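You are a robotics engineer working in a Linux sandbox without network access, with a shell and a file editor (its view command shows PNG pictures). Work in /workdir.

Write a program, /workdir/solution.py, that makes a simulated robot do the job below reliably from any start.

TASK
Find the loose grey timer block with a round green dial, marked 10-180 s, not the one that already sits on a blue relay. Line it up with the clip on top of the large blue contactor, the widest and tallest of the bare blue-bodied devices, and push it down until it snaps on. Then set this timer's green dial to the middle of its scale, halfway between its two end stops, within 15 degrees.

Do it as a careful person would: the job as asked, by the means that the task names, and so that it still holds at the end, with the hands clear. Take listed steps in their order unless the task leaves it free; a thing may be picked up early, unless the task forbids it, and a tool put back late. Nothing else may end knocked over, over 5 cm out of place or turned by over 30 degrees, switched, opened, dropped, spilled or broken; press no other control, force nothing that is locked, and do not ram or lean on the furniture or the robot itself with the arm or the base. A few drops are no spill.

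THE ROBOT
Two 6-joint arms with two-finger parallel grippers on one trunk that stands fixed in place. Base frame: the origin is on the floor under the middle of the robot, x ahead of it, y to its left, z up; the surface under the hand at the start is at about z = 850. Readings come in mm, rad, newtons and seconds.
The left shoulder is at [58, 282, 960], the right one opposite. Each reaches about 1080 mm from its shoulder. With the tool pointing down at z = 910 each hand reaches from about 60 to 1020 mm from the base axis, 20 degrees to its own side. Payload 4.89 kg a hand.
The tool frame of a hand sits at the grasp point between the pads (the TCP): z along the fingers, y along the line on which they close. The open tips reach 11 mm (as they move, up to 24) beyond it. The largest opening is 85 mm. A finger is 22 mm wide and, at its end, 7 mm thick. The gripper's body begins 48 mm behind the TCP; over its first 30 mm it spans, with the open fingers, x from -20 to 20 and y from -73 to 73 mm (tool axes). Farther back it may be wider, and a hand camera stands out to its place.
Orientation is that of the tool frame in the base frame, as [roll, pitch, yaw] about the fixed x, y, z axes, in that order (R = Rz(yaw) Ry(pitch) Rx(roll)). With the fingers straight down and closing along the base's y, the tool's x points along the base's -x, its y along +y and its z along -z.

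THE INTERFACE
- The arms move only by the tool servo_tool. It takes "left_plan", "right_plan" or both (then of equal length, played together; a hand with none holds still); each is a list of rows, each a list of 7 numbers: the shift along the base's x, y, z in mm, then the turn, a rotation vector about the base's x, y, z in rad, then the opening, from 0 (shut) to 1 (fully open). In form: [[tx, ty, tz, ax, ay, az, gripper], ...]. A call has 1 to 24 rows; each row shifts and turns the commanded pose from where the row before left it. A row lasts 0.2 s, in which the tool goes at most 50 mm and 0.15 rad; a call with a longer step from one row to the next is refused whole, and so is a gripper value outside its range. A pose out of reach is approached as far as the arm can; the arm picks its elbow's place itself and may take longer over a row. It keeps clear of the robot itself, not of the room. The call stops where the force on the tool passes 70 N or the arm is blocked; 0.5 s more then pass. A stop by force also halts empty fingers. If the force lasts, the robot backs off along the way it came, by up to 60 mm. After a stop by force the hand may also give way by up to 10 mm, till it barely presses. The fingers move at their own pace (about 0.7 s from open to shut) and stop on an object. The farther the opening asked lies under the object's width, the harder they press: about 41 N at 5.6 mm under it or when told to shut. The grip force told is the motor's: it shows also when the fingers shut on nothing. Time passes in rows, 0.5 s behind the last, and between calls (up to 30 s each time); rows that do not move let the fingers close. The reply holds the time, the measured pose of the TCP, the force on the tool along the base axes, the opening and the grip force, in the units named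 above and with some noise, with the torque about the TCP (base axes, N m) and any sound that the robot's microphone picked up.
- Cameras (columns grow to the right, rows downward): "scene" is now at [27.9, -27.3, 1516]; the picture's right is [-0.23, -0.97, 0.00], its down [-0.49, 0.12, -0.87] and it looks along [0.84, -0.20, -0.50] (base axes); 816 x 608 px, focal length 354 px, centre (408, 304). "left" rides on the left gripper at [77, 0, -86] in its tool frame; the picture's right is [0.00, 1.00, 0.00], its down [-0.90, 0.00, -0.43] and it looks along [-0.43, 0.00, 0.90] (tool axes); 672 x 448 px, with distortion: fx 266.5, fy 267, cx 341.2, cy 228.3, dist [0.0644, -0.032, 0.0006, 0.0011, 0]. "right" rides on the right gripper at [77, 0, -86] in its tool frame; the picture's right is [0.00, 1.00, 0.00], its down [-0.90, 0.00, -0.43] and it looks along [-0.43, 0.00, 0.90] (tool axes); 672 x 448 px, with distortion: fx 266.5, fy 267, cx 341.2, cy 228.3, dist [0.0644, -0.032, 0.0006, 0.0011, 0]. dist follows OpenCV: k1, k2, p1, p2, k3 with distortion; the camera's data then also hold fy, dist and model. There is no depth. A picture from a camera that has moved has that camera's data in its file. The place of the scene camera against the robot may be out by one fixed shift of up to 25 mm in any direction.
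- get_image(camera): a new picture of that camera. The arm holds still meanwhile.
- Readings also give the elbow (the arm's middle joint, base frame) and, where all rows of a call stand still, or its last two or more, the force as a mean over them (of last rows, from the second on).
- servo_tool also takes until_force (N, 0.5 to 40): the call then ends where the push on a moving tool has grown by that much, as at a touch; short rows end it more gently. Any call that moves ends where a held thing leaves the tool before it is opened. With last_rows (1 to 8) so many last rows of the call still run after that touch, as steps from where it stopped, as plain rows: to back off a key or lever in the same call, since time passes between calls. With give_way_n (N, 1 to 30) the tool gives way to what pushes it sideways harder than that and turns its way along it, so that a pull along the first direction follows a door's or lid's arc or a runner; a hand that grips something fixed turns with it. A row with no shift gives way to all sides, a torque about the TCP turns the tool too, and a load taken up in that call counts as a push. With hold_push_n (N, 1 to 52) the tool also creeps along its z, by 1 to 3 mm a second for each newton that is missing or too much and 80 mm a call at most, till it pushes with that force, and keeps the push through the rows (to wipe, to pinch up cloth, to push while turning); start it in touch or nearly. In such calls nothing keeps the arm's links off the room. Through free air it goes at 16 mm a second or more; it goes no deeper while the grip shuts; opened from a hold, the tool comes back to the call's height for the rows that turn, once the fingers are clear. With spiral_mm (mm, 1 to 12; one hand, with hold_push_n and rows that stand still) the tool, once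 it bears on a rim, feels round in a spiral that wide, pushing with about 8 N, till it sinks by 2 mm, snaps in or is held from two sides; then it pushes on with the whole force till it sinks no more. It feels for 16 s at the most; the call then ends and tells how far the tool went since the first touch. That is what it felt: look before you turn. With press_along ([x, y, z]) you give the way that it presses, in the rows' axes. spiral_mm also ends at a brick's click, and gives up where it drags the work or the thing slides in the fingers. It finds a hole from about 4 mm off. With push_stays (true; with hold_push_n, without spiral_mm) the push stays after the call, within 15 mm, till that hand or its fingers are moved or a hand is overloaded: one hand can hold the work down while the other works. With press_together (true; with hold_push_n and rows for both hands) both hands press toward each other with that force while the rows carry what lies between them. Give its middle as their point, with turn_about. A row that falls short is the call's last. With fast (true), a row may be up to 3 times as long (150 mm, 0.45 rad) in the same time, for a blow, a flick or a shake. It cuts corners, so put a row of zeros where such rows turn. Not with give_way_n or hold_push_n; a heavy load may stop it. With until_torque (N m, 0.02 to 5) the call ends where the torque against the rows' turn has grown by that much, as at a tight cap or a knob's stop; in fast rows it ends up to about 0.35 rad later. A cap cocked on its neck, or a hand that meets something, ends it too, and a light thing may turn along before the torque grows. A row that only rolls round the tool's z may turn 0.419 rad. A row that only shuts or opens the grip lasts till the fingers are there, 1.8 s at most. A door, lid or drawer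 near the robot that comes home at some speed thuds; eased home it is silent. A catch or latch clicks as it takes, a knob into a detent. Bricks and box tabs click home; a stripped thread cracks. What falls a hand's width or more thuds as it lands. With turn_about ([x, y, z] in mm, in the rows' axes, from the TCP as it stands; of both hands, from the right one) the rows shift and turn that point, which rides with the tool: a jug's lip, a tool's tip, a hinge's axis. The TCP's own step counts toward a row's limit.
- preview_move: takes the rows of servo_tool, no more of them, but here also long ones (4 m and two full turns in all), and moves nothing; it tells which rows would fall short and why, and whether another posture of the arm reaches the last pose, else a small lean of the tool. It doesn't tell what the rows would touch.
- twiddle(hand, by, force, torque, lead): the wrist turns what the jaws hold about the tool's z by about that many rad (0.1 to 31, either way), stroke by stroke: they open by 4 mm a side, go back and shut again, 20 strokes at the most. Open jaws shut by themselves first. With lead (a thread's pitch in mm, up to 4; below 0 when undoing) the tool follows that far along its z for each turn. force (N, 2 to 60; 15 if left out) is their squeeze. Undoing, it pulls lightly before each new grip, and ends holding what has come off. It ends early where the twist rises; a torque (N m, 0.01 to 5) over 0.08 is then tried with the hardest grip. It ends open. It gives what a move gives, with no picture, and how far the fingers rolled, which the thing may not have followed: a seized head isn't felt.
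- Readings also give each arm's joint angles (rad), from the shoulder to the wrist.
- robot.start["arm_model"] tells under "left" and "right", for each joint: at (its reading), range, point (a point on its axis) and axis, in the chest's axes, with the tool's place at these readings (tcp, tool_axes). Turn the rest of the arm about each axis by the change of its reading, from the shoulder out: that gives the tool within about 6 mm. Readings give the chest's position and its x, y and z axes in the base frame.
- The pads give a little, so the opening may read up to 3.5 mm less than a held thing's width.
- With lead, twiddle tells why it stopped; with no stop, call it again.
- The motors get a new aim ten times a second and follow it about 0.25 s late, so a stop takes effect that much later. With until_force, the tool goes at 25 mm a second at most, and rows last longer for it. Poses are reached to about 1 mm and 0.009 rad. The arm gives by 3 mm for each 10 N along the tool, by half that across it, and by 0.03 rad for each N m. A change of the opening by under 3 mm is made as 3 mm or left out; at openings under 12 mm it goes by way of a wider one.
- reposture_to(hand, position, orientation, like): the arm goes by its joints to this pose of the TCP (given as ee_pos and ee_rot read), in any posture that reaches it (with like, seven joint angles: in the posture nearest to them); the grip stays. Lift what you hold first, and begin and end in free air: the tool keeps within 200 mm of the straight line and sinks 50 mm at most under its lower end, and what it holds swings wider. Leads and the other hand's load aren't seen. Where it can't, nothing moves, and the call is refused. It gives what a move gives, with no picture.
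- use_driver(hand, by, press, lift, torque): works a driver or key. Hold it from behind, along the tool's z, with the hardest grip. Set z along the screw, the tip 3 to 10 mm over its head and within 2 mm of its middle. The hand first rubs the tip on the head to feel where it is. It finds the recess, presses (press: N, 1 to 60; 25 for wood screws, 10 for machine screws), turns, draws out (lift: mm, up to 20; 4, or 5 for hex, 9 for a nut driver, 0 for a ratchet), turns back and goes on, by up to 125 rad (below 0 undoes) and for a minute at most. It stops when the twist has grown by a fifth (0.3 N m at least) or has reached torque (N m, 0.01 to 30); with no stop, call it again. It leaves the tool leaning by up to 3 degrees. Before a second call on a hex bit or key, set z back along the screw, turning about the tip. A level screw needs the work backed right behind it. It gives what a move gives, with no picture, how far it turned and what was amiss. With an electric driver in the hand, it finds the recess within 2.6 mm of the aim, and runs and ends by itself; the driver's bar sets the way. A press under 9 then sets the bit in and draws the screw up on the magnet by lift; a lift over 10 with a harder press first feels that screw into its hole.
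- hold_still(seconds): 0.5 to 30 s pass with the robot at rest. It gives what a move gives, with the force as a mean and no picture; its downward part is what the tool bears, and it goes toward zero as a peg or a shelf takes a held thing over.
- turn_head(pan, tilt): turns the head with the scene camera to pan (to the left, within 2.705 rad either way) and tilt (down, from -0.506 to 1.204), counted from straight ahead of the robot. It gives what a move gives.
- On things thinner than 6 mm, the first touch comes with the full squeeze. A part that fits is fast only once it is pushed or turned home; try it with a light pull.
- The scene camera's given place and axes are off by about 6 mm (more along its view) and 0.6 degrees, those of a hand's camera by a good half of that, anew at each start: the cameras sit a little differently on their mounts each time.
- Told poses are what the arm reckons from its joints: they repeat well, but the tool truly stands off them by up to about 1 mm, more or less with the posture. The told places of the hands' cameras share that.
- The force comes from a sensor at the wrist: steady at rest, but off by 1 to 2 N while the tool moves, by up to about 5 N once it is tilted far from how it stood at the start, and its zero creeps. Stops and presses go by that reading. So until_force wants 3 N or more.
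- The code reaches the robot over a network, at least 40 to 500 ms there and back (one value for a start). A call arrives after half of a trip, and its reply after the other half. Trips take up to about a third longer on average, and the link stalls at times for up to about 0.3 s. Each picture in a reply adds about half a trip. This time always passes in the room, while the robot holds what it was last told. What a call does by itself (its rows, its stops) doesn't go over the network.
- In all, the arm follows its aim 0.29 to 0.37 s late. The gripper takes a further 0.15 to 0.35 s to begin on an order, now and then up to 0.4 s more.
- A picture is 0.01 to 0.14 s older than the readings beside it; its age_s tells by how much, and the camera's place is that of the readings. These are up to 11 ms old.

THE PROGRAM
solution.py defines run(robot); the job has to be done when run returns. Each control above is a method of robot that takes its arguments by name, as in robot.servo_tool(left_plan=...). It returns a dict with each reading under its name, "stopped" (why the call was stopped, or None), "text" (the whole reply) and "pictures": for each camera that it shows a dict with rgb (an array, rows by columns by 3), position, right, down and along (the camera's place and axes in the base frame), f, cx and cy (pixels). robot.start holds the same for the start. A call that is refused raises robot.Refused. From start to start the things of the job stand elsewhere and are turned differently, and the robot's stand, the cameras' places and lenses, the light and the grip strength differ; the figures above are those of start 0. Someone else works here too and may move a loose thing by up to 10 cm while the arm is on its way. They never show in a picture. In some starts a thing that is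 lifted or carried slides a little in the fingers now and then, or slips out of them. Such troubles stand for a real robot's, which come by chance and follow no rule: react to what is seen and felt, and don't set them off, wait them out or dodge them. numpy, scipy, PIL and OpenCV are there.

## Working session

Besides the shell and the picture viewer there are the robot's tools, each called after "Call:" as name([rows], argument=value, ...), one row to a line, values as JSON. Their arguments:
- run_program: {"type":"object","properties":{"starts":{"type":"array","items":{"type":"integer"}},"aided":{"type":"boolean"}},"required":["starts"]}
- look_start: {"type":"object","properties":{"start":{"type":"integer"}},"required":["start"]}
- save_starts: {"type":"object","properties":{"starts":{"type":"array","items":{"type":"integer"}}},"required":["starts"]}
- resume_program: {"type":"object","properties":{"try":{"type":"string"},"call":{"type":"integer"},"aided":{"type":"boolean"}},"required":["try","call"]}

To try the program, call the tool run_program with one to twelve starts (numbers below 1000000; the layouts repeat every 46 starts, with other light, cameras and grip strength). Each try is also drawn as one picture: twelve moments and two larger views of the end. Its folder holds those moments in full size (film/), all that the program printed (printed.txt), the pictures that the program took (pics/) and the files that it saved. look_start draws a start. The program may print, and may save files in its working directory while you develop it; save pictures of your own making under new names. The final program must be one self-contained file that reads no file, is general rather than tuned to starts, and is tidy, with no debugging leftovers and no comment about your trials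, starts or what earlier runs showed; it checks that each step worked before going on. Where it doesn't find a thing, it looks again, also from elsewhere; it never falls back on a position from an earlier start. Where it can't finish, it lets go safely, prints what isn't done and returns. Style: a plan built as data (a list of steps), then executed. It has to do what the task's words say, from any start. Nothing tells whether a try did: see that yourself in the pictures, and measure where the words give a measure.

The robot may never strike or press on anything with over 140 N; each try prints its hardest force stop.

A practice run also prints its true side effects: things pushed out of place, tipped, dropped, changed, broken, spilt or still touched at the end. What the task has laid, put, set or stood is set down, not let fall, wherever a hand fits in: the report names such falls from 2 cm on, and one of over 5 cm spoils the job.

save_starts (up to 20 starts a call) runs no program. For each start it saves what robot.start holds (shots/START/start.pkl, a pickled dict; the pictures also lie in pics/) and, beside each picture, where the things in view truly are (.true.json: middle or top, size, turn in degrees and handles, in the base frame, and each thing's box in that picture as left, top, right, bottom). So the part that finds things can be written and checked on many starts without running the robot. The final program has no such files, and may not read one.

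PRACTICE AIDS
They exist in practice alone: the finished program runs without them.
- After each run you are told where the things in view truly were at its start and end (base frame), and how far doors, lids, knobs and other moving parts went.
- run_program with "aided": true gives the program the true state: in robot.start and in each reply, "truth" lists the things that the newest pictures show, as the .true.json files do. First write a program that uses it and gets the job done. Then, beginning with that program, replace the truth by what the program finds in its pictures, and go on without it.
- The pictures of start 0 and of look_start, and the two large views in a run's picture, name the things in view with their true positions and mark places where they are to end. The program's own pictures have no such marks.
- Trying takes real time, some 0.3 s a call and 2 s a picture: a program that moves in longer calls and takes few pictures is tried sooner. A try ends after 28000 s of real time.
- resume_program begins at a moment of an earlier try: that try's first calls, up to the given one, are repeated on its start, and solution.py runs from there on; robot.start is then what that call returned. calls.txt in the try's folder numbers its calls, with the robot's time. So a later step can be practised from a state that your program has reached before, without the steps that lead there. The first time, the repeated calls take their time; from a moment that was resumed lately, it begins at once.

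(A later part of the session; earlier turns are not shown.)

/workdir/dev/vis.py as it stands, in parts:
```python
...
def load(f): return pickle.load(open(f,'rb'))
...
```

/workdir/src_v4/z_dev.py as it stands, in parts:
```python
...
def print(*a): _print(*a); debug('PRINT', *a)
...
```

```bash
cd /workdir && cat src/c_plan.py src/d_hand.py; cat build.sh; sed -n 150,200p runs/033_start6/log.txt | cut -c1-200
```

```text
# ------------------------------------------------------------ reach and room

SHOULDER_X, SHOULDER_Y, SHOULDER_Z = 60, 420, 960
UPPER_ARM, FOREARM, SIDESTEP, WRIST, HAND = 425, 392, 134, 100, 242     # link lengths
WRIST_RADIUS = 60
SELF_GAP = 88       # nearer to the forearm's axis than this, the open hand may make the wrist flip over
ROLL_LIMIT = 3.02
CAMERA = np.array([77.0, 0.0, -86.0])
SEAT = 90           # height of the clipped-on timer's underside over the bench
HOVER = 28          # the carried timer passes this far over the seat
WIDE = 78           # the jaws' opening for a stray timer
NUDGE = 46, radians(25)     # the contactor is shifted and turned by no more than this

# The bench, counted from the place where the timer is first seen: a free lane runs along
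# x; devices and bins stand on both sides of it, and tall test gear at the back right.
LANE, VERGE, STRAY, EDGE = 105, 135, 210, -125
FREE_SPOTS = list(product((0, -45), (0, -30, 30)))
CLUTTER = 90
GEAR_X, GEAR_Y, GEAR = 80, -250, 185


class Arm:
    """Which poses one arm can take."""

    def __init__(self, side):
        self.side, self.sign = side, 1 if side == "right" else -1
        self.shoulder = np.array([SHOULDER_X, -self.sign * SHOULDER_Y, SHOULDER_Z])
        self.home = None            # where the timer was first seen
        self.bumps = []             # places where the wrist has been blocked
        self.balks = []             # grasps of a stray timer that something was in the way of
        self.berth = 4              # the fingers pass the contactor by this much
        self.glimpse = None         # where a stray timer was last seen, and close pictures of that place

    def posture(self, pose):
        """Reach to spare, angle of the last joint, and the places of the forearm's end
        and of the wrist's two corners."""
        s = self.sign
        (xx, yx, zx), (xy, yy, zy), (xz, _, zz) = tool_axes(pose)
        wrist = pose[:3] - HAND * np.array([zx, zy, zz])
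        wx, wy, _ = wrist - self.shoulder
        plane = math.atan2(wy, wx) - s * math.asin(min(1, SIDESTEP / math.hypot(wx, wy)))
        c, n = cos(plane), sin(plane)
        link = np.array([-zz * c, -zz * n, zx * c + zy * n]) / math.hypot(zz, zx * c + zy * n)
        roll = math.atan2(link @ (yx, yy, 0), -link @ (xx, xy, xz))
        plain = plane + pi - pose[3]
        bend = wrist - WRIST * link
        end = bend + (s * SIDESTEP * n, -s * SIDESTEP * c, 0)
        return UPPER_ARM + FOREARM - math.dist(end, self.shoulder), plain + wrap(roll - plain), (end, bend, wrist)

    def wound(self, pose):
        """The same pose, its heading counted so that the last joint is within a half turn."""
        return pose + [0, 0, 0, 2 * pi * round(self.posture(pose)[1] / (2 * pi)), 0]

    def over_clutter(self, joint):
        if self.home is None:
            return True
        x, y, z = joint - self.home
        if x > GEAR_X - WRIST_RADIUS and y < GEAR_Y + WRIST_RADIUS:
            return z > GEAR + WRIST_RADIUS
        return z > WRIST_RADIUS + (12 if x < EDGE - WRIST_RADIUS else CLUTTER - 5)

    def self_gap(self, pose, end):
        """The least distance from the open hand to the axis of the forearm that ends at `end`."""
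        span = math.dist(end, self.shoulder)
        back = (self.shoulder - end) / span
        rise = UP - back[2] * back
        along = min(1, (FOREARM ** 2 + span ** 2 - UPPER_ARM ** 2) / (2 * FOREARM * span))
        axis = along * back + math.sqrt((1 - along ** 2) / (rise @ rise)) * rise
        points = hand_points(pose, 85) - end
        return np.linalg.norm(points - np.outer((points @ axis).clip(0), axis), axis=1).min()

    def reachable(self, pose, spare=8):
        margin, roll, joints = self.posture(pose)
        return (margin > spare and abs(roll) < ROLL_LIMIT and all(map(self.over_clutter, joints))
                and all(math.dist(joints[0], bump) > 40 for bump in self.bumps)
                and self.self_gap(pose, joints[0]) > SELF_GAP - 8 + min(spare, 8))

    def direct(self, start, goal):
        """Whether the hand can go straight from one pose to the other."""
        return all(self.reachable(start + t * (goal - start), 4) for t in np.linspace(0, 1, 20)[1:])

    def has_room(self, pose, opening, contactor, lane=LANE, risk=0):
        """Whether a hand that reaches down to the bench keeps off everything, but for `risk` unsure points."""
        return (gap(hand_points(pose, opening), CONTACTOR, contactor) > self.berth
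                and self.unsure(pose, opening, lane) <= risk)

    def unsure(self, pose, opening, lane=LANE):
        """How many points of the hand are low beside the lane, where no picture shows bare bench behind them."""
        points = hand_points(pose, opening)
        x, y, z = (points - self.home).T
        points = points[(abs(y) > lane) & (z < np.where((x > GEAR_X) & (y < GEAR_Y), GEAR, CLUTTER))]
        if self.glimpse is not None:
            place, shots = self.glimpse
            points = points[np.hypot(*(points - place)[:, :2].T) > 32]
            for shot in shots:
                if len(points):
                    points = points[shot.sample([shot.bare], points[None])[0][0] < 0.9]
        return len(points)


@lru_cache
def hand_shape(opening):
    """Points on the skin of fingers, gripper and camera, in the tool's frame."""
    pad, knuckle = opening / 2, 52 + opening / 4
    slabs = [(22, 11, pad, pad + 8), (2, 11, pad, pad + 11), (-20, 14, pad, pad + 18), (-34, 17, pad, pad + 27),
             (-48, 20, 0, knuckle), (-63, 20, 40, knuckle), (-78, 20, 0, knuckle), (-78, 38, 0, 30), (-130, 42, 0, 35)]
    points = [(sx * x, sy * y, z) for z, x, *span in slabs for y in np.linspace(*span, 3)
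              for sx, sy in product((-1, 0, 1), (-1, 1))]
    return np.array(points + [CAMERA + corner for corner in product((-24, 24), repeat=3)])


def hand_points(pose, opening):
    return hand_shape(opening) @ tool_axes(pose).T + pose[:3]


def gap(points, part, pose):
    """The least distance from the points to the part's box."""
    local = (points - pose[:3]) @ spin(UP, pose[3]) - part.size[2] / 2 * UP
    return np.linalg.norm((abs(local) - np.array(part.size) / 2).clip(0), axis=1).min()


# --------------------------------------------------------------------- plans

# A move takes the timer onto the "seat", or gives the "timer" or the "contactor" a turn on the bench.
Move = namedtuple("Move", "cost kind arm take leave")
QUARTERS = pi / 2 * np.arange(4)


def on_ends(pose, heading):
    """Whether jaws at this heading close along the part's y, its longer way."""
    return abs(cos(heading - pose[3])) > 0.7


def width_across(timer, heading):
    return 50 if on_ends(timer, heading) else 43


def corner(tilt):
    """How far ahead of the TCP, and how far below it, the fingertips' lowest corner lies."""
    return 22.5 * sin(tilt) - 11 * cos(tilt), 22.5 * cos(tilt) + 11 * sin(tilt)


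def grasp_pose(timer, heading, tilt):
    """The hand's pose on the timer.  On the ribbed ends it stays above the release catch."""
    tips, short = (27.5, 6) if on_ends(timer, heading) else (8, 6)
    return pose_of(timer[:3] + (tips + corner(tilt)[1]) * UP - short * sin(tilt) * level(heading), heading, tilt)


def look_pose(seated):
    """Where the camera sees the contactor's top past the held timer."""
    ahead = CAMERA[0] * cos(seated[4]) + CAMERA[2] * sin(seated[4])
    return moved(seated, HOVER * UP - (62 + 0.75 * max(0, 25 - ahead)) * level(seated[3]))


def can_seat(arm, seated, spare=8):
    return all(arm.reachable(pose, spare) for pose in (seated, moved(seated, HOVER * UP), look_pose(seated)))


def can_take(arm, grasp, timer, contactor):
    return (arm.reachable(grasp) and arm.reachable(moved(grasp, (SEAT + HOVER) * UP))
            and arm.has_room(grasp, width_across(timer, grasp[3]) + 12, contactor))


def placings(arms, contactor, spare=8):
    """Hand poses that seat the timer, each with what speaks against it."""
    found = []
    for arm, quarter, tilt in product(arms, QUARTERS, np.radians([15, 25, 35, 45, 50, 55, 58])):
        seated = arm.wound(grasp_pose(moved(contactor, SEAT * UP), contactor[3] + quarter, tilt))
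        if can_seat(arm, seated, spare):
            margin, roll, _ = arm.posture(seated)
            cost = (2 * on_ends(contactor, seated[3]) + 0.2 * (arm.side == "left") + (tilt - 0.5) ** 2
                    + max(0, 30 - margin) / 40 + 4 * max(0, abs(roll) - 2.95))
            found.append((arm, quarter, seated, cost))
    return found


def carries(timer, contactor, ways):
    """The moves that take the timer, as it stands, straight onto the contactor."""
    for (arm, quarter, seated, cost), half in product(ways, (0, pi)):
        take = arm.wound(grasp_pose(timer, timer[3] + quarter + half, seated[4]))
        swing = abs(take[3] - seated[3])
        if (swing < radians(120) and can_take(arm, take, timer, contactor)
                and arm.direct(moved(take, (SEAT + HOVER) * UP), look_pose(seated))):
            spare = min(arm.posture(take)[0], 40)
            yield Move(cost + 0.2 * swing + (40 - spare) / 200, "seat", arm, take, seated)


def timer_turns(arms, timer, contactor, step):
    """For each turn of the timer on the bench, counted in steps up to a half turn,
    the cheapest series of grasps that gets there: (its cost, its first move)."""
    count = round(pi / step)
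    moves = []
    for arm, tilt, quarter in product(arms, np.radians([15, 25, 35, 45]), QUARTERS[:2]):
        circle = []
        for k in range(2 * count):
            standing = timer + [0, 0, 0, k * step, 0]
            pose = arm.wound(grasp_pose(standing, standing[3] + quarter, tilt))
            circle.append((can_take(arm, pose, standing, contactor), k % count, pose))
        circle.sort(key=lambda entry: entry[2][3])
        cost = 1 + 0.2 * (quarter == 0) + 0.5 * (arm.side == "left") + 0.2 * tilt
        for free, arc in groupby(circle, key=lambda entry: entry[0]):
            for (_, start, take), (_, end, leave) in permutations(arc if free else [], 2):
                swing = abs(leave[3] - take[3])
                moves.append((start, end, Move(cost + 0.05 * swing, "timer", arm, take, leave)))
    routes = {0: (0, None)}
    for _, (start, end, move) in product(range(3), moves):
        if start in routes and routes[start][0] + move.cost < routes.get(end, (np.inf,))[0]:
            routes[end] = (routes[start][0] + move.cost, routes[start][1] or move)
    return routes


def timer_move(arms, timer, contactor):
    """The first move of the cheapest series that seats the timer, with the whole cost."""
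    step = radians(5)
    ways = placings(arms, contactor)
    routes = timer_turns(arms, timer, contactor, step) if ways else {}
    best = None
    for k, (cost, first) in sorted(routes.items(), key=lambda route: route[1][0]):
        if best and cost >= best.cost:
            break
        for carry in carries(timer + [0, 0, 0, k * step, 0], contactor, ways):
            if not best or cost + carry.cost < best.cost:
                best = (first or carry)._replace(cost=cost + carry.cost)
    return best


def top_grasps(arms, contactor):
    """The ways to hold the contactor by its top with the fingertips, the best first."""
    grasps = []
    for arm, quarter, askew, tilt, short in product(arms, QUARTERS, np.radians(range(-25, 26, 5)),
                                                    np.radians([35, 45, 52, 58, 65]), (5, 12, 19, 26)):
        ahead, below = corner(tilt)
        square = contactor[3] + quarter
        half_length, half_width = (27, 32) if on_ends(contactor, square) else (32, 27)
        if short + half_width * math.tan(abs(askew)) > half_length:
            continue
        place = contactor[:3] + (79 + below) * UP - short * level(square) - ahead * level(square + askew)
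        take = arm.wound(pose_of(place, square + askew, tilt))
        if arm.reachable(take, 4) and arm.reachable(moved(take, 25 * UP), 4):
            cost = (3 * abs(askew) + 0.3 * on_ends(contactor, square) + 0.2 * (arm.side == "left")
                    + 0.3 * tilt + short / 50)
            grasps.append(Move(cost, "contactor", arm, take, None))
    return sorted(grasps, key=lambda move: move.cost)


def nudges(arms, timer, contactor, nudged):
    """Small slides of the contactor after which the timer can be seated, the least first."""
    grasps = top_grasps(arms, contactor)
    corners = placed(np.array(list(product((-1, 0, 1), (-1, 0, 1), [1]))) * TIMER.size / 2, timer)
    aside = abs(contactor[1] - arms[0].home[1])
    pulls = [(0, 0), *product((25, 36, 45), pi + np.array([0, -0.5, 0.5, -1, 1]))]
    for turn, (pull, way) in sorted(product(np.radians([0, -10, 10, -17, 17, -24, 24]), pulls),
                                    key=lambda nudge: abs(nudge[0]) + nudge[1][0] / 60):
        change = pose_of(pull * level(way), turn)
        goal, total = contactor + change, nudged + change
        in_lane = not pull or abs(goal[1] - arms[0].home[1]) < max(LANE - 45, aside - 10)
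        if (np.hypot(*total[:2]) > NUDGE[0] or abs(total[3]) > NUDGE[1] or not in_lane
                or gap(corners, CONTACTOR, goal) < 8 or not placings(arms, goal, 12)):
            continue
        for grasp in grasps:
            leave = shifted(grasp.take, contactor, goal)
            if grasp.arm.direct(grasp.take, leave):
                then = timer_move(arms, timer, goal)
                if then:
                    yield grasp._replace(cost=grasp.cost + then.cost + 2 * abs(turn) + pull / 30, leave=leave)
                break


def next_move(arms, timer, contactor, nudged):
    """What to do next.  The contactor is touched only if the timer cannot be seated on it
    as it stands; `nudged` is how far it has been shifted and turned already."""
    return timer_move(arms, timer, contactor) or min(
        islice(nudges(arms, timer, contactor, nudged), 6), key=lambda move: move.cost, default=None)


def lies(look):
    return any(look is way for way in LYING)


def fallen_grasps(arms, look, fallen, contactor, turns, along, risk=0):
    """The ways to take a fallen timer, `along` so far toward its dial, the best first."""
    grasps = []
    for arm, turn, tilt in product(arms, turns, np.radians(range(-25, 50, 10))):
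        place = fallen[:3] + (4 + corner(abs(tilt))[1]) * UP + lies(look) * along * level(fallen[3])
        take = arm.wound(pose_of(place, fallen[3] + turn, tilt))
        balked = sum(math.dist(take[:2], old[:2]) < 20 and abs(wrap(take[3] - old[3], pi)) < 0.3 for old in arm.balks)
        if balked < 2 and arm.reachable(take) and arm.has_room(take, WIDE, contactor, VERGE, risk):
            cost = (0.3 * (arm.side == "left") + 0.2 * abs(tilt) + lies(look) * abs(sin(turn)) + 2 * abs(sin(2 * turn))
                    + (arm.unsure(take, WIDE) > 0) + arm.unsure(take, WIDE, VERGE) / 4 + 20 * balked)
            grasps.append(Move(cost, "timer", arm, take, None))
    return sorted(grasps, key=lambda move: move.cost)
< truncated lines 292-297 >
...t = [gap(pose[None, :3], CONTACTOR, contactor) for pose in (take, leave)]
    if apart[1] > 45 and arm.reachable(leave) and arm.has_room(leave, WIDE, contactor):
        for lift in (25, 50, 75, 110):
            if all(arm.reachable(pose, 4) and arm.has_room(pose, 60, contactor, VERGE)
                   and gap(pose[None, :3], CONTACTOR, contactor) > min(45, apart[0] - 1)
                   for pose in np.linspace(moved(take, lift * UP), moved(leave, lift * UP), 16)):
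                return lift
    return None


def tipping(arms, look, fallen, contactor):
    """The move that tips a fallen timer back by a quarter turn; a lying one is taken with its dial ahead."""
    moves = []
    for grasp in fallen_grasps(arms, look, fallen, contactor, [0] if lies(look) else QUARTERS, 27):
        for (x, y), heading, lean in product(FREE_SPOTS, np.radians(range(-180, 180, 15)), np.radians([50, 58, 66])):
            tip = lean - grasp.take[4]
            if tip > radians(60):
                cost = grasp.cost + abs(radians(78) - tip) + 0.3 * abs(heading) + 0.5 * lean + math.hypot(x, y) / 300
                moves.append(grasp._replace(cost=cost, leave=pose_of(grasp.arm.home + [x, y, 42], heading, lean)))
    moves = (move._replace(leave=move.arm.wound(move.leave)) for move in sorted(moves, key=lambda move: move.cost))
    return next((move for move in moves if lift_for(move, contactor)), None)


def laying(arms, look, fallen, contactor):
    """The move that puts a stray timer on a free spot, if possible where it can be tipped or,
    if it stands, taken to the contactor."""
    grasps = fallen_grasps(arms, look, fallen, contactor, np.radians(range(0, 360, 45)), 14, risk=45)
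    makeshift = None
    for yaw, (x, y) in product(np.radians([-25, -60, 25, 60, -100, 100, 180]), FREE_SPOTS):
        goal = pose_of([*(arms[0].home + [x, y, 0] - 14 * level(yaw))[:2], fallen[2]], yaw)
        moves = (grasp._replace(leave=grasp.arm.wound(shifted(grasp.take, fallen, goal))) for grasp in grasps)
        move = next((move for move in moves if lift_for(move, contactor)), None)
        if move and (next_move(arms, goal, contactor, np.zeros(5)) if look is TIMER else
                     all(tipping(arms, look, goal + [dx, 0, 0, 0, 0], contactor) for dx in (-6, 6))):
            return move
        makeshift = makeshift or move
    return makeshift if math.dist(fallen[:2], arms[0].home[:2]) > 70 else None


def view_pose(target, heading, tilt, distance, off_axis):
    """The pose whose camera has `target` at this distance, `off_axis` from the tool's z."""
    pose = pose_of([0, 0, 0], heading, tilt)
    ray = np.array([-sin(off_axis), 0, cos(off_axis)])
    return moved(pose, target - tool_axes(pose) @ (CAMERA + distance * ray))


def best_view(arm, target, roll, tilt, distance, slant, standing):
    """The free and reachable view of `target` that comes nearest to the wished one.
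    `slant` is the line of sight's angle from the plumb; `standing` lists (part, pose)."""
    views = []
    for heading, lean, off_axis, farther in product(np.radians(range(-180, 180, 10)), np.radians(range(15, 60, 10)),
                                                    np.radians([5, 15, 25, 35]), (0, 25, 50)):
        pose = arm.wound(view_pose(target, heading, lean, distance + farther, off_axis))
        if arm.reachable(pose, 12):
            views.append((abs(arm.posture(pose)[1] - roll) + abs(lean - tilt)
                          + 3 * abs(lean - off_axis - slant) + farther / 80, pose))
    for _, pose in sorted(views, key=lambda view: view[0]):
        points = hand_points(pose, 85)
        if points[:, 2].min() > BENCH + CLUTTER - 15 and all(gap(points, *thing) > 15 for thing in standing):
            return pose
    return None


def dial_pose(dial, heading, tilt):
    """The hand's pose with the fingertips' corners beside the dial, just over the timer's top."""
    ahead, below = corner(tilt)
    return pose_of(dial + (below + 2.7) * UP - ahead * level(heading), heading, tilt)


def dial_stroke(arm, dial, turn, near):
    """Tilt and the two headings of a stroke that gives as much of `turn` as the arm can,
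    beginning if possible near the heading `near`."""
    strokes = []
    for tilt in np.radians([15, 25, 35, 45, 55, 62]):
        circle = sorted((arm.wound(dial_pose(dial, heading, tilt)) for heading in np.radians(range(0, 360, 2))),
                        key=lambda pose: pose[3] * np.sign(turn))
        for free, arc in groupby(circle, key=lambda pose: arm.reachable(pose, 12)
                                 and arm.reachable(moved(pose, 20 * UP), 12)):
            headings = np.array([pose[3] for pose in arc])
            for start in headings if free else []:
                swing = min(abs(turn), abs(headings[-1] - start))
                cost = -3 * swing + tilt + 0.2 * abs(start - near)
                strokes.append((cost, tilt, start, start + math.copysign(swing, turn)))
    return min(strokes)[1:] if strokes else None


# -------------------------------------------------------------------- motion

class Setback(Exception):
    """A step did not work out; the plan says where to go on from."""


class Hand(Arm):
    """One arm with its gripper and camera.  `aim` is the pose it was last told."""

    TRAVEL = BENCH + 195        # the TCP's height between jobs: over all that stands on the bench

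    def __init__(self, robot, side):
        super().__init__(side)
        self.robot = robot
        self.eye = Eye()
        self.opening = 85
        self.snapped = False
        self.aim = pose_of([0, 0, 0], pi)
        self.read(robot.start)
        self.resync()

    def read(self, reply):
        self.place = np.array(reply[f"{self.side}_ee_pos"], float)
        self.axes = Rotation.from_euler("xyz", reply[f"{self.side}_ee_rot"]).as_matrix()
        self.force = np.array(reply[f"{self.side}_ft_force"], float)
        self.width = reply[f"{self.side}_width"]
        self.snapped |= any(line.startswith("heard") and "snap" in line for line in reply["text"].splitlines())

    def pose(self):
        """The measured pose."""
        heading = self.aim[3] + wrap(math.atan2(self.axes[0, 1], -self.axes[1, 1]) - self.aim[3])
        return pose_of(self.place, heading, math.atan2(self.axes[:, 2] @ level(heading), -self.axes[2, 2]))

    def resync(self):
        self.aim, self.aim_axes = self.pose(), self.axes

    def follow(self, poses, **options):
        """Go through the poses, a row each.  Gives the reason if the robot stopped on the way."""
        for first in range(0, len(poses), 24):
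            rows = []
            for pose in poses[first:first + 24]:
                turn = Rotation.from_matrix(tool_axes(pose) @ self.aim_axes.T).as_rotvec()
                turn /= max(1, np.linalg.norm(turn) / 0.145)
                rows.append([float(value) for value in (*(pose - self.aim)[:3], *turn, self.opening / 85)])
                self.aim, self.aim_axes = pose.copy(), spin(turn) @ self.aim_axes
            reply = self.robot.servo_tool(**{f"{self.side}_plan": rows}, **options)
            self.read(reply)
            if reply["stopped"]:
                self.resync()
                if "blocked" in reply["stopped"]:
                    self.bumps.append(self.posture(self.aim)[2][0])
                return reply["stopped"]
        return None

    def line(self, goal, step, turn=0.13):
        way = goal - self.aim
        count = math.ceil(max(1, np.linalg.norm(way[:3]) / step, math.hypot(*way[3:]) / turn))
        return [self.aim + way * (i + 1) / count for i in range(count)]

    def arc(self, centre, angle):
        return [swung(self.aim, centre, part) for part in np.linspace(0, angle, 2 + int(abs(angle) / 0.1))[1:]]

    def trace(self, poses):
        stopped = self.follow(poses)
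        if stopped:
            raise Setback(stopped)

    def move(self, goal, step=40, turn=0.13):
        self.trace(self.line(goal, step, turn))

    def feel(self, goal, step=3, force=4):
        """Move until something is touched.  True if so."""
        return bool(self.follow(self.line(goal, step), until_force=force))

    def press(self, force, **options):
        """Push straight down with this force."""
        self.follow([self.aim] * 6, hold_push_n=force, press_along=[0, 0, -1], **options)

    def ease(self, free):
        """Back off upward until the force reads about as it did in free air."""
        for _ in range(12):
            push = (self.rest() - free)[2]
            if push < 2:
                break
            self.follow([moved(self.aim, max(1, 0.4 * push) * UP)])
        self.resync()

    def reach_down(self, goal):
        """Lower the open fingers; if they meet something, they keep a wider berth from then on."""
        if self.feel(goal, step=5, force=6):
            debug('met', self.place - goal[:3], self.force)
            self.berth += 3
            raise Setback("something is in the way of the fingers")

    def trim(self):
        """Take out what the measured place is short of the aim."""
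        goal, self.aim = self.aim, pose_of(self.place, *self.aim[3:])
        self.move(goal)

    def rest(self):
        """The force on the tool, as a mean at rest."""
        self.follow([self.aim] * 3)
        return self.force

    def jaws(self, opening):
        self.opening = opening
        self.follow([self.aim])

    def raised(self, pose):
        """The pose at travel height, drawn toward the shoulder as far as reach needs."""
        pose = moved(pose, max(0, self.TRAVEL - pose[2]) * UP)
        inward = (self.shoulder - pose[:3]) * [1, 1, 0]
        while self.posture(pose)[0] < 8 and np.linalg.norm(inward) > 0:
            pose = moved(pose, 4 * inward / np.linalg.norm(inward))
        return pose

    def upright_at(self, place, heading):
        """Fingers straight down, as near to this heading as keeps the wrist well off its limit."""
        pose = pose_of(place, heading)
        roll = self.posture(pose)[1]
        return pose_of(place, heading + roll - np.clip(roll, -2.4, 2.4))

    def fly(self, goal):
        """Go to a pose by way of travel height, unwinding the wrist near the body if need be."""
        goal = self.wound(goal)
        stations = [self.raised(self.aim), self.raised(goal), goal]
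        if not self.direct(*stations[:2]):
            hub = [680, -150 * self.sign, self.TRAVEL + 45]
            stations[1:1] = [self.upright_at(hub, pose[3]) for pose in (self.aim, goal)]
        for station in stations:
            if abs(station - self.aim).max() > 0.01:
                self.move(station)

    def park(self):
        place = [470, -400 * self.sign, BENCH + 300]
        if np.linalg.norm(self.aim[:3] - place) > 5:
            self.move(self.raised(self.aim))
            self.move(self.upright_at(place, self.aim[3]))

    def look(self):
        return Shot(self.robot.get_image(camera=self.side)["pictures"][self.side], self.eye)


#!/bin/bash
cd /workdir; cat src/a_head.py src/b_vision.py src/c_plan.py src/d_hand.py src/e_job.py > solution.py
if [ "$1" = final ]; then sed -i '/^ *debug(/d' solution.py; else cat src/z_dev.py >> solution.py; fi
python3 -m pyflakes solution.py 2>/dev/null; python3 -c "import ast;ast.parse(open('solution.py').read())"; wc -l solution.py
[1388s c532]   truth pneum [776, -49, 871] y155 t89 large [886, 84, 896] y6 t0  dial -112.8 catch -0
[1389s c534] done find the timer and the contactor
[1401s c541]  see timer NONE
[1401s c541] fallen ('left', array([786. , -39.1, 877.4]), array([14.9, -5. ]), array([780., -20., 892.]), array([ 0., 58.]))
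[1419s c548] short 66.03
[1419s c548] PRINT Could not stand the timer up if it has fallen: something is in the way of the hand.
[1432s c557] done find the timer and the contactor
[1445s c564]  see timer NONE
[1445s c564] fallen ('right', array([774.5, -44.1, 877.4]), array([84.6,  5. ]), array([780. ,  10. , 877.4]), array([65.,  5.]))
[1465s c572] short 18.73
[1467s c573] fallen grip 60.50
[1480s c583]   truth pneum [775, 10, 871] y144 t89 large [886, 84, 896] y6 t0  dial -135 catch -0
[1486s c587]  see timer NONE
[1486s c587] fallen ('right', array([785.7,   1.3, 879. ]), array([326.9, -25. ]), array([780., -20., 892.]), array([360.,  50.]))
[1503s c593] short 33.96
[1505s c594] fallen grip 50.40
[1508s c596] STOP stopped in row 10 (right hand): the held thing left the tool; the commanded pose is now th [781.1 -15.  948.2]
[1508s c596] PRINT Could not stand the timer up if it has fallen: stopped in row 10 (right hand): the held thing left the tool; the commanded pose is now the measured one.
[1515s c601]   truth pneum [865, -15, 871] y-99 t89 large [886, 84, 896] y6 t0  dial -135 catch -0
[1517s c603] done find the timer and the contactor
[1532s c610]  see timer NONE
[1532s c610]  see timer NONE
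[1532s c610] PRINT Could not stand the timer up if it has fallen: the timer does not show from close by.
[1541s c617]   truth large [886, 84, 896] y6 t0  dial -135
[1541s c617] done find the timer and the contactor
[1551s c620]   truth pneum [865, -15, 871] y-99 t89 large [886, 84, 896] y6 t0  dial -135 catch -0
[1558s c624]  see timer NONE
[1558s c624] fallen ('left', array([856.5,  -7.9, 877.4]), array([252.6,   5. ]), array([780. ,  10. , 877.4]), array([155.,   5.]))
[1578s c631] short 33.43
[1580s c632] fallen grip 0.00
[1580s c632] PRINT Could not stand the timer up if it has fallen: the timer is not in the jaws.
[1593s c639]   truth pneum [885, -24, 871] y-99 t89 large [886, 84, 896] y6 t0  dial -135 catch -0
[1595s c641]   truth large [886, 84, 896] y6 t0  dial -135
[1604s c643]   truth pneum [885, -24, 871] y-99 t89 large [886, 84, 896] y6 t0  dial -135 catch -0
[1606s c645] done find the timer and the contactor
[1619s c652]  see timer NONE
[1619s c652] fallen ('right', array([881.1, -18.4, 877.4]), array([37.3,  5. ]), array([780. ,  10. , 877.4]), array([290.,   5.]))
[1642s c659] short 0.00
[1644s c660] fallen grip 59.50
[1650s c662] STOP stopped in row 18 (right hand): the held thing left the tool; the commanded pose is now th [827.5  -4.9 928.4]
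[1650s c662] PRINT Could not stand the timer up if it has fallen: stopped in row 18 (right hand): the held thing left the tool; the commanded pose is now the measured one.
[1665s c669]   truth pneum [835, 4, 871] y-2 t89 large [886, 84, 896] y6 t0  dial -135 catch -0
[1673s c673]   truth pneum [835, 4, 871] y-2 t89 large [886, 84, 896] y6 t0  dial -135
[1674s c675]   truth large [886, 84, 896] y6 t0  dial -135
[1674s c675] done find the timer and the contactor
[1680s c678]   truth pneum [835, 4, 871] y-2 t89 large [886, 84, 896] y6 t0  dial -135 catch -0
[1685s c682]  see timer NONE
[1685s c682] fallen ('right', array([816.6,   8.3, 879. ]), array([179.2, -25. ]), array([780., -20., 892.]), array([360.,  50.]))
[1701s c688] short 0.00
[1703s c689] fallen grip 50.80
[1722s c700]   truth pneum [780, -19, 875] y178 t0 large [886, 84, 896] y6 t0  dial -135 catch -0
```

```bash
cd /workdir && cat src/z_dev.py; ls runs/033_start6 | head -20; ls runs/033_start6 | wc -l; sed -n 1,3p runs/033_start6/calls.txt | cut -c1-300; grep -n "" runs/033_start6/calls.txt | sed -n 395,402p | cut -c1-300; cat /tmp/v.py
```

```text
# ---------------- DEV ONLY
import pickle, time
np.set_printoptions(precision=1, suppress=True, linewidth=200)
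_log = None; _R = None
def debug(*a):
    _log.write(f"[{_R.t:.0f}s c{_R.n}] " + ' '.join(f'{x:.2f}' if isinstance(x, float) else str(x) for x in a) + '\n'); _log.flush()
class _Spy:
    def __init__(s, robot): s.r = robot; s.start = robot.start; s.Refused = robot.Refused; s.t = 0; s.n = 0; s.truth = {}; s.last = robot.start; s.said = ''
    def servo_tool(s, **k):
        r = s.r.servo_tool(**k); s.t = r['t']; s.n += 1; s.last = r
        if r['stopped'] and 'as was asked' not in r['stopped']: debug('STOP', r['stopped'][:90], np.array(r[_J.hand.side+'_ee_pos']))
        for l in r['text'].split('\n'):
            if l.startswith('heard'): debug(l)
        return r
    def get_image(s, camera):
        r = s.r.get_image(camera=camera); s.n += 1
        T = {}
        for t in r.get('truth') or []: T.setdefault(t['name'], t)
        s.truth.update(T)
        pickle.dump({'pic': r['pictures'][camera], 'truth': r.get('truth'), 'last': {k: v for k, v in s.last.items() if k not in ('pictures', 'truth')}, 'fix': _J.hand.eye.fix, 'bench': _J.hand.eye.bench}, open(f'p{s.n:03d}.pkl', 'wb'))
        o = ''
        for n in ('pneumatic timer', 'large contactor'):
            if n in T: o += f" {n[:5]} {T[n]['centre']} y{T[n]['yaw']} t{T[n]['tilt']}"
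        for n in ('10-180 s delay dial', 'timer release catch'):
            if n in T: o += f" {n[-5:]} {T[n]['now']}"
        if o and o != s.said: debug('  truth' + o.replace('.0', '')); s.said = o
        return r
_J = None
def _wrapm(name, after):
    f = getattr(Job, name)
    def g(self, *a, **k):
        r = f(self, *a, **k); after(self, a, r); return r
    setattr(Job, name, g)
_P = lambda p: f'{p[:3]} y{math.degrees(wrap(p[3])):.1f}'
_wrapm('update', lambda j, a, r: debug(' see', a[0].name, 'NONE' if r is None else _P(j.poses[a[0].name]) + f' off {r:.1f}'))
_wrapm('calibrate', lambda j, a, r: debug(' calib', j.hand.side, j.hand.eye.error, j.hand.eye.fix[:3], np.degrees(j.hand.eye.fix[3:]), j.hand.eye.bench))
_wrapm('take_timer', lambda j, a, r: debug(' took', j.hand.width, j.held.place))
_wrapm('line_up', lambda j, a, r: debug(' held', j.held.place, math.degrees(wrap(j.held.yaw)), _P(j.held_pose()), 'tilt %.1f>%.1f' % (math.degrees(j.hand.pose()[4]), math.degrees(r[4]))))
_nm = next_move
def next_move(*a):
    m = _nm(*a); debug(' plan', m and f'{m.kind} {m.arm.side} tilt {math.degrees(m.take[4]):.0f} {math.degrees(m.take[3]):.0f}>{math.degrees(m.leave[3]):.0f}'); return m
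_run = run; _init = Job.__init__; _print = print
def print(*a): _print(*a); debug('PRINT', *a)
def _i(self, robot):
    global _J; _J = self; _init(self, robot)
Job.__init__ = _i
def run(robot):
    global _log, _R
    _log = open('log.txt', 'w'); _R = _Spy(robot); _run(_R)
calls.txt
film
film.png
log.txt
p004.pkl
p006.pkl
p009.pkl
p013.pkl
p023.pkl
p025.pkl
p028.pkl
p032.pkl
p045.pkl
p047.pkl
p050.pkl
p054.pkl
p066.pkl
p068.pkl
p070.pkl
p072.pkl
157
1 1.5 s servo_tool
2 3.2 s servo_tool
3 8.5 s servo_tool
395:395 697.4 s servo_tool
396:396 702.9 s servo_tool
397:397 705.7 s servo_tool
398:398 706.9 s servo_tool
399:399 710.6 s servo_tool
400:400 711.5 s servo_tool
401:401 712.8 s servo_tool
402:402 713.7 s servo_tool
import sys; sys.path.insert(0,'/workdir/dev')
from vis import *
d=sys.argv[1]; names=sys.argv[3:]
ims=[load(f'{d}/{n}.pkl')['pic']['rgb'][...,::-1].copy() for n in names]
cv2.imwrite('/tmp/o.png',grid(ims,int(sys.argv[2])))
```

```bash
cd /workdir && ls runs/033_start6 | tr '\n' ' ' | cut -c1-1500; python3 /tmp/v.py runs/033_start6 2 p162 p166 p222 p226
```

```text
calls.txt film film.png log.txt p004.pkl p006.pkl p009.pkl p013.pkl p023.pkl p025.pkl p028.pkl p032.pkl p045.pkl p047.pkl p050.pkl p054.pkl p066.pkl p068.pkl p070.pkl p072.pkl p075.pkl p079.pkl p084.pkl p086.pkl p088.pkl p090.pkl p093.pkl p097.pkl p102.pkl p104.pkl p107.pkl p111.pkl p127.pkl p131.pkl p136.pkl p138.pkl p141.pkl p145.pkl p162.pkl p166.pkl p177.pkl p179.pkl p182.pkl p186.pkl p202.pkl p206.pkl p222.pkl p226.pkl p236.pkl p238.pkl p241.pkl p245.pkl p255.pkl p257.pkl p260.pkl p264.pkl p282.pkl p286.pkl p297.pkl p299.pkl p302.pkl p306.pkl p322.pkl p326.pkl p342.pkl p346.pkl p357.pkl p359.pkl p362.pkl p366.pkl p384.pkl p388.pkl p403.pkl p407.pkl p418.pkl p420.pkl p423.pkl p427.pkl p439.pkl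 p441.pkl p444.pkl p448.pkl p464.pkl p468.pkl p483.pkl p487.pkl p505.pkl p509.pkl p520.pkl p522.pkl p524.pkl p526.pkl p528.pkl p530.pkl p532.pkl p534.pkl p537.pkl p541.pkl p555.pkl p557.pkl p560.pkl p564.pkl p583.pkl p587.pkl p601.pkl p603.pkl p606.pkl p610.pkl p615.pkl p617.pkl p620.pkl p624.pkl p639.pkl p641.pkl p643.pkl p645.pkl p648.pkl p652.pkl p669.pkl p671.pkl p673.pkl p675.pkl p678.pkl p682.pkl p700.pkl p704.pkl p708.pkl p712.pkl p716.pkl p720.pkl p724.pkl p728.pkl p732.pkl p738.pkl p742.pkl p746.pkl p750.pkl p754.pkl p758.pkl p763.pkl p775.pkl p777.pkl p780.pkl p784.pkl p788.pkl p792.pkl p797.pkl p802.pkl p805.pkl p814.pkl p818.pkl p828.pkl p832.pkl p842.pkl pics printed.txt solution.py 
```

View /tmp/o.png

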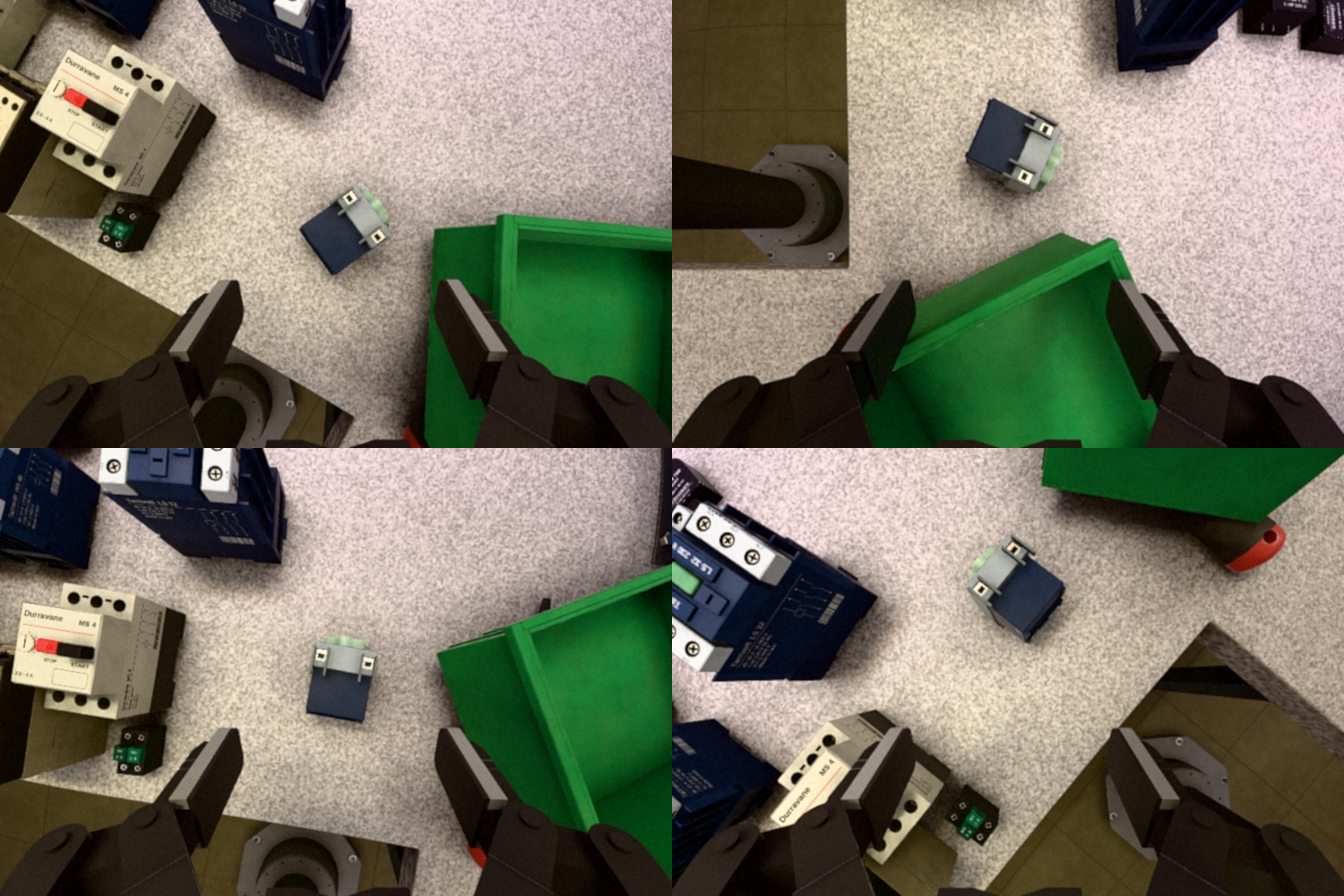

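```bash
cd /workdir && python3 - <<'E'
import pickle,glob
last=None
for f in sorted(glob.glob('runs/033_start6/p*.pkl')):
    d=pickle.load(open(f,'rb'))
    for t in d['truth'] or []:
        if 'green' in t['name'] or 'pass' in t['name']:
            s=(t['name'],t.get('centre') or t.get('top'),t.get('yaw'),t.get('tilt'))
            if s!=last: print(f[-8:],s,t.get('size')); last=s
E
python3 /tmp/v.py runs/033_start6 2 p009 p068 p107 p127
```

```text
p004.pkl ('green box', [760.0, -303.0, 888.0], -90.0, 0) [206.0, 154.0, 75.0]
p023.pkl ('green box', [760.0, -303.0, 888.0], -91.0, 0) [206.0, 154.0, 75.0]
p066.pkl ('green box', [760.0, -307.0, 888.0], -91.0, 0) [206.0, 154.0, 75.0]
p127.pkl ('green box', [794.0, -204.0, 904.0], -65.0, 8) [206.0, 154.0, 75.0]
p177.pkl ('green box', [797.0, -210.0, 903.0], -60.0, 9) [206.0, 154.0, 75.0]
p236.pkl ('green box', [810.0, -192.0, 903.0], -65.0, 10) [206.0, 154.0, 75.0]
p255.pkl ('green box', [811.0, -192.0, 903.0], -67.0, 11) [206.0, 154.0, 75.0]
p286.pkl ('green box', [813.0, -192.0, 909.0], -65.0, 12) [206.0, 154.0, 75.0]
p297.pkl ('green box', [816.0, -192.0, 903.0], -67.0, 12) [206.0, 154.0, 75.0]
p342.pkl ('green box', [804.0, -203.0, 902.0], -56.0, 12) [206.0, 154.0, 75.0]
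p357.pkl ('green box', [804.0, -202.0, 902.0], -56.0, 12) [206.0, 154.0, 75.0]
p384.pkl ('green box', [806.0, -206.0, 902.0], -58.0, 12) [206.0, 154.0, 75.0]
p388.pkl ('green box', [806.0, -205.0, 902.0], -57.0, 12) [206.0, 154.0, 75.0]
p403.pkl ('green box', [807.0, -206.0, 902.0], -59.0, 12) [206.0, 154.0, 75.0]
p505.pkl ('green box', [808.0, -205.0, 901.0], -60.0, 11) [206.0, 154.0, 75.0]
p520.pkl ('green box', [816.0, -194.0, 900.0], -63.0, 10) [206.0, 154.0, 75.0]
p555.pkl ('green box', [815.0, -194.0, 900.0], -63.0, 10) [206.0, 154.0, 75.0]
p587.pkl ('green box', [815.0, -194.0, 900.0], -64.0, 10) [206.0, 154.0, 75.0]
```

View /tmp/o.png

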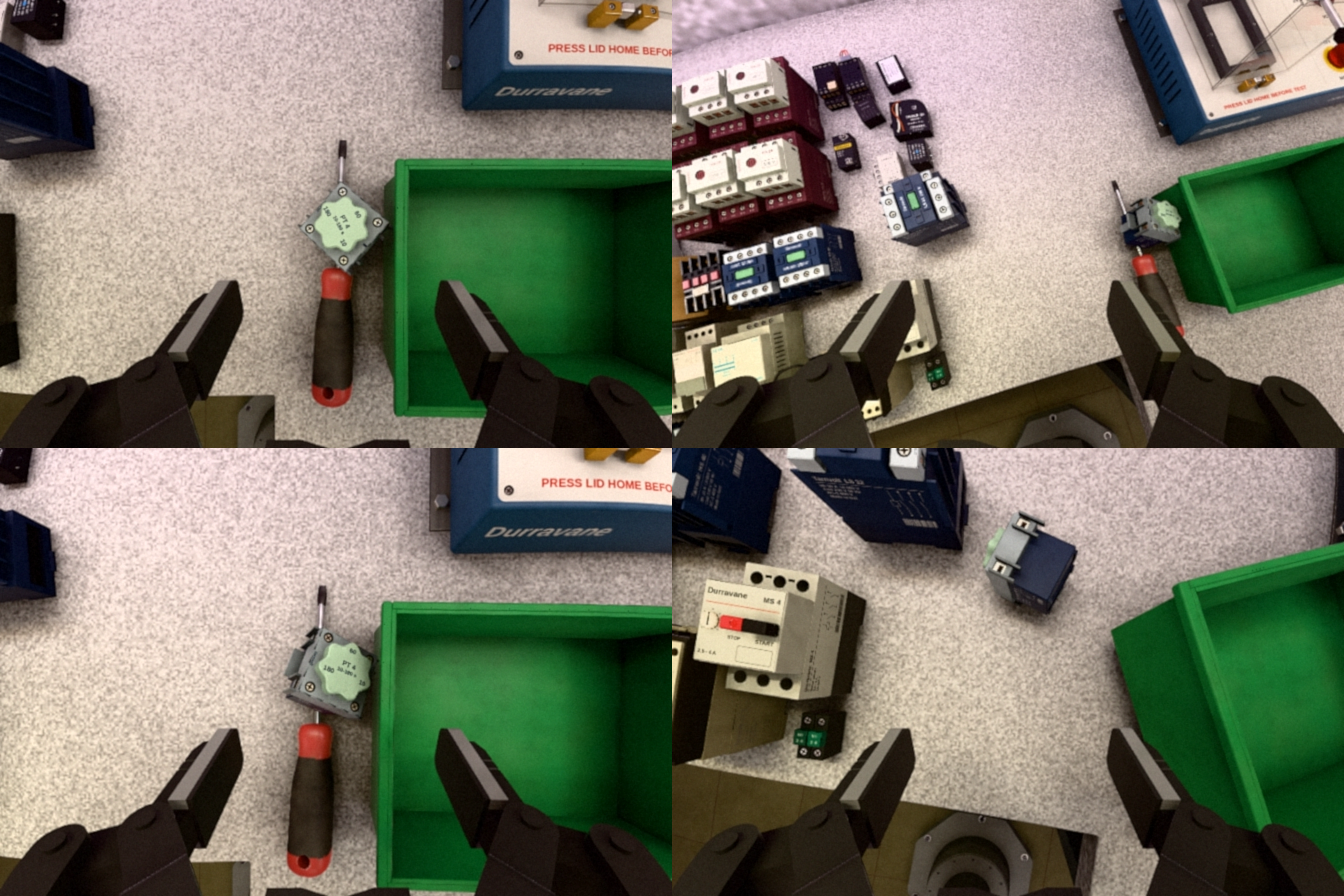

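```bash
cd /workdir && cp -r src src_v5 && ./build.sh
```

```text
1520 solution.py
```

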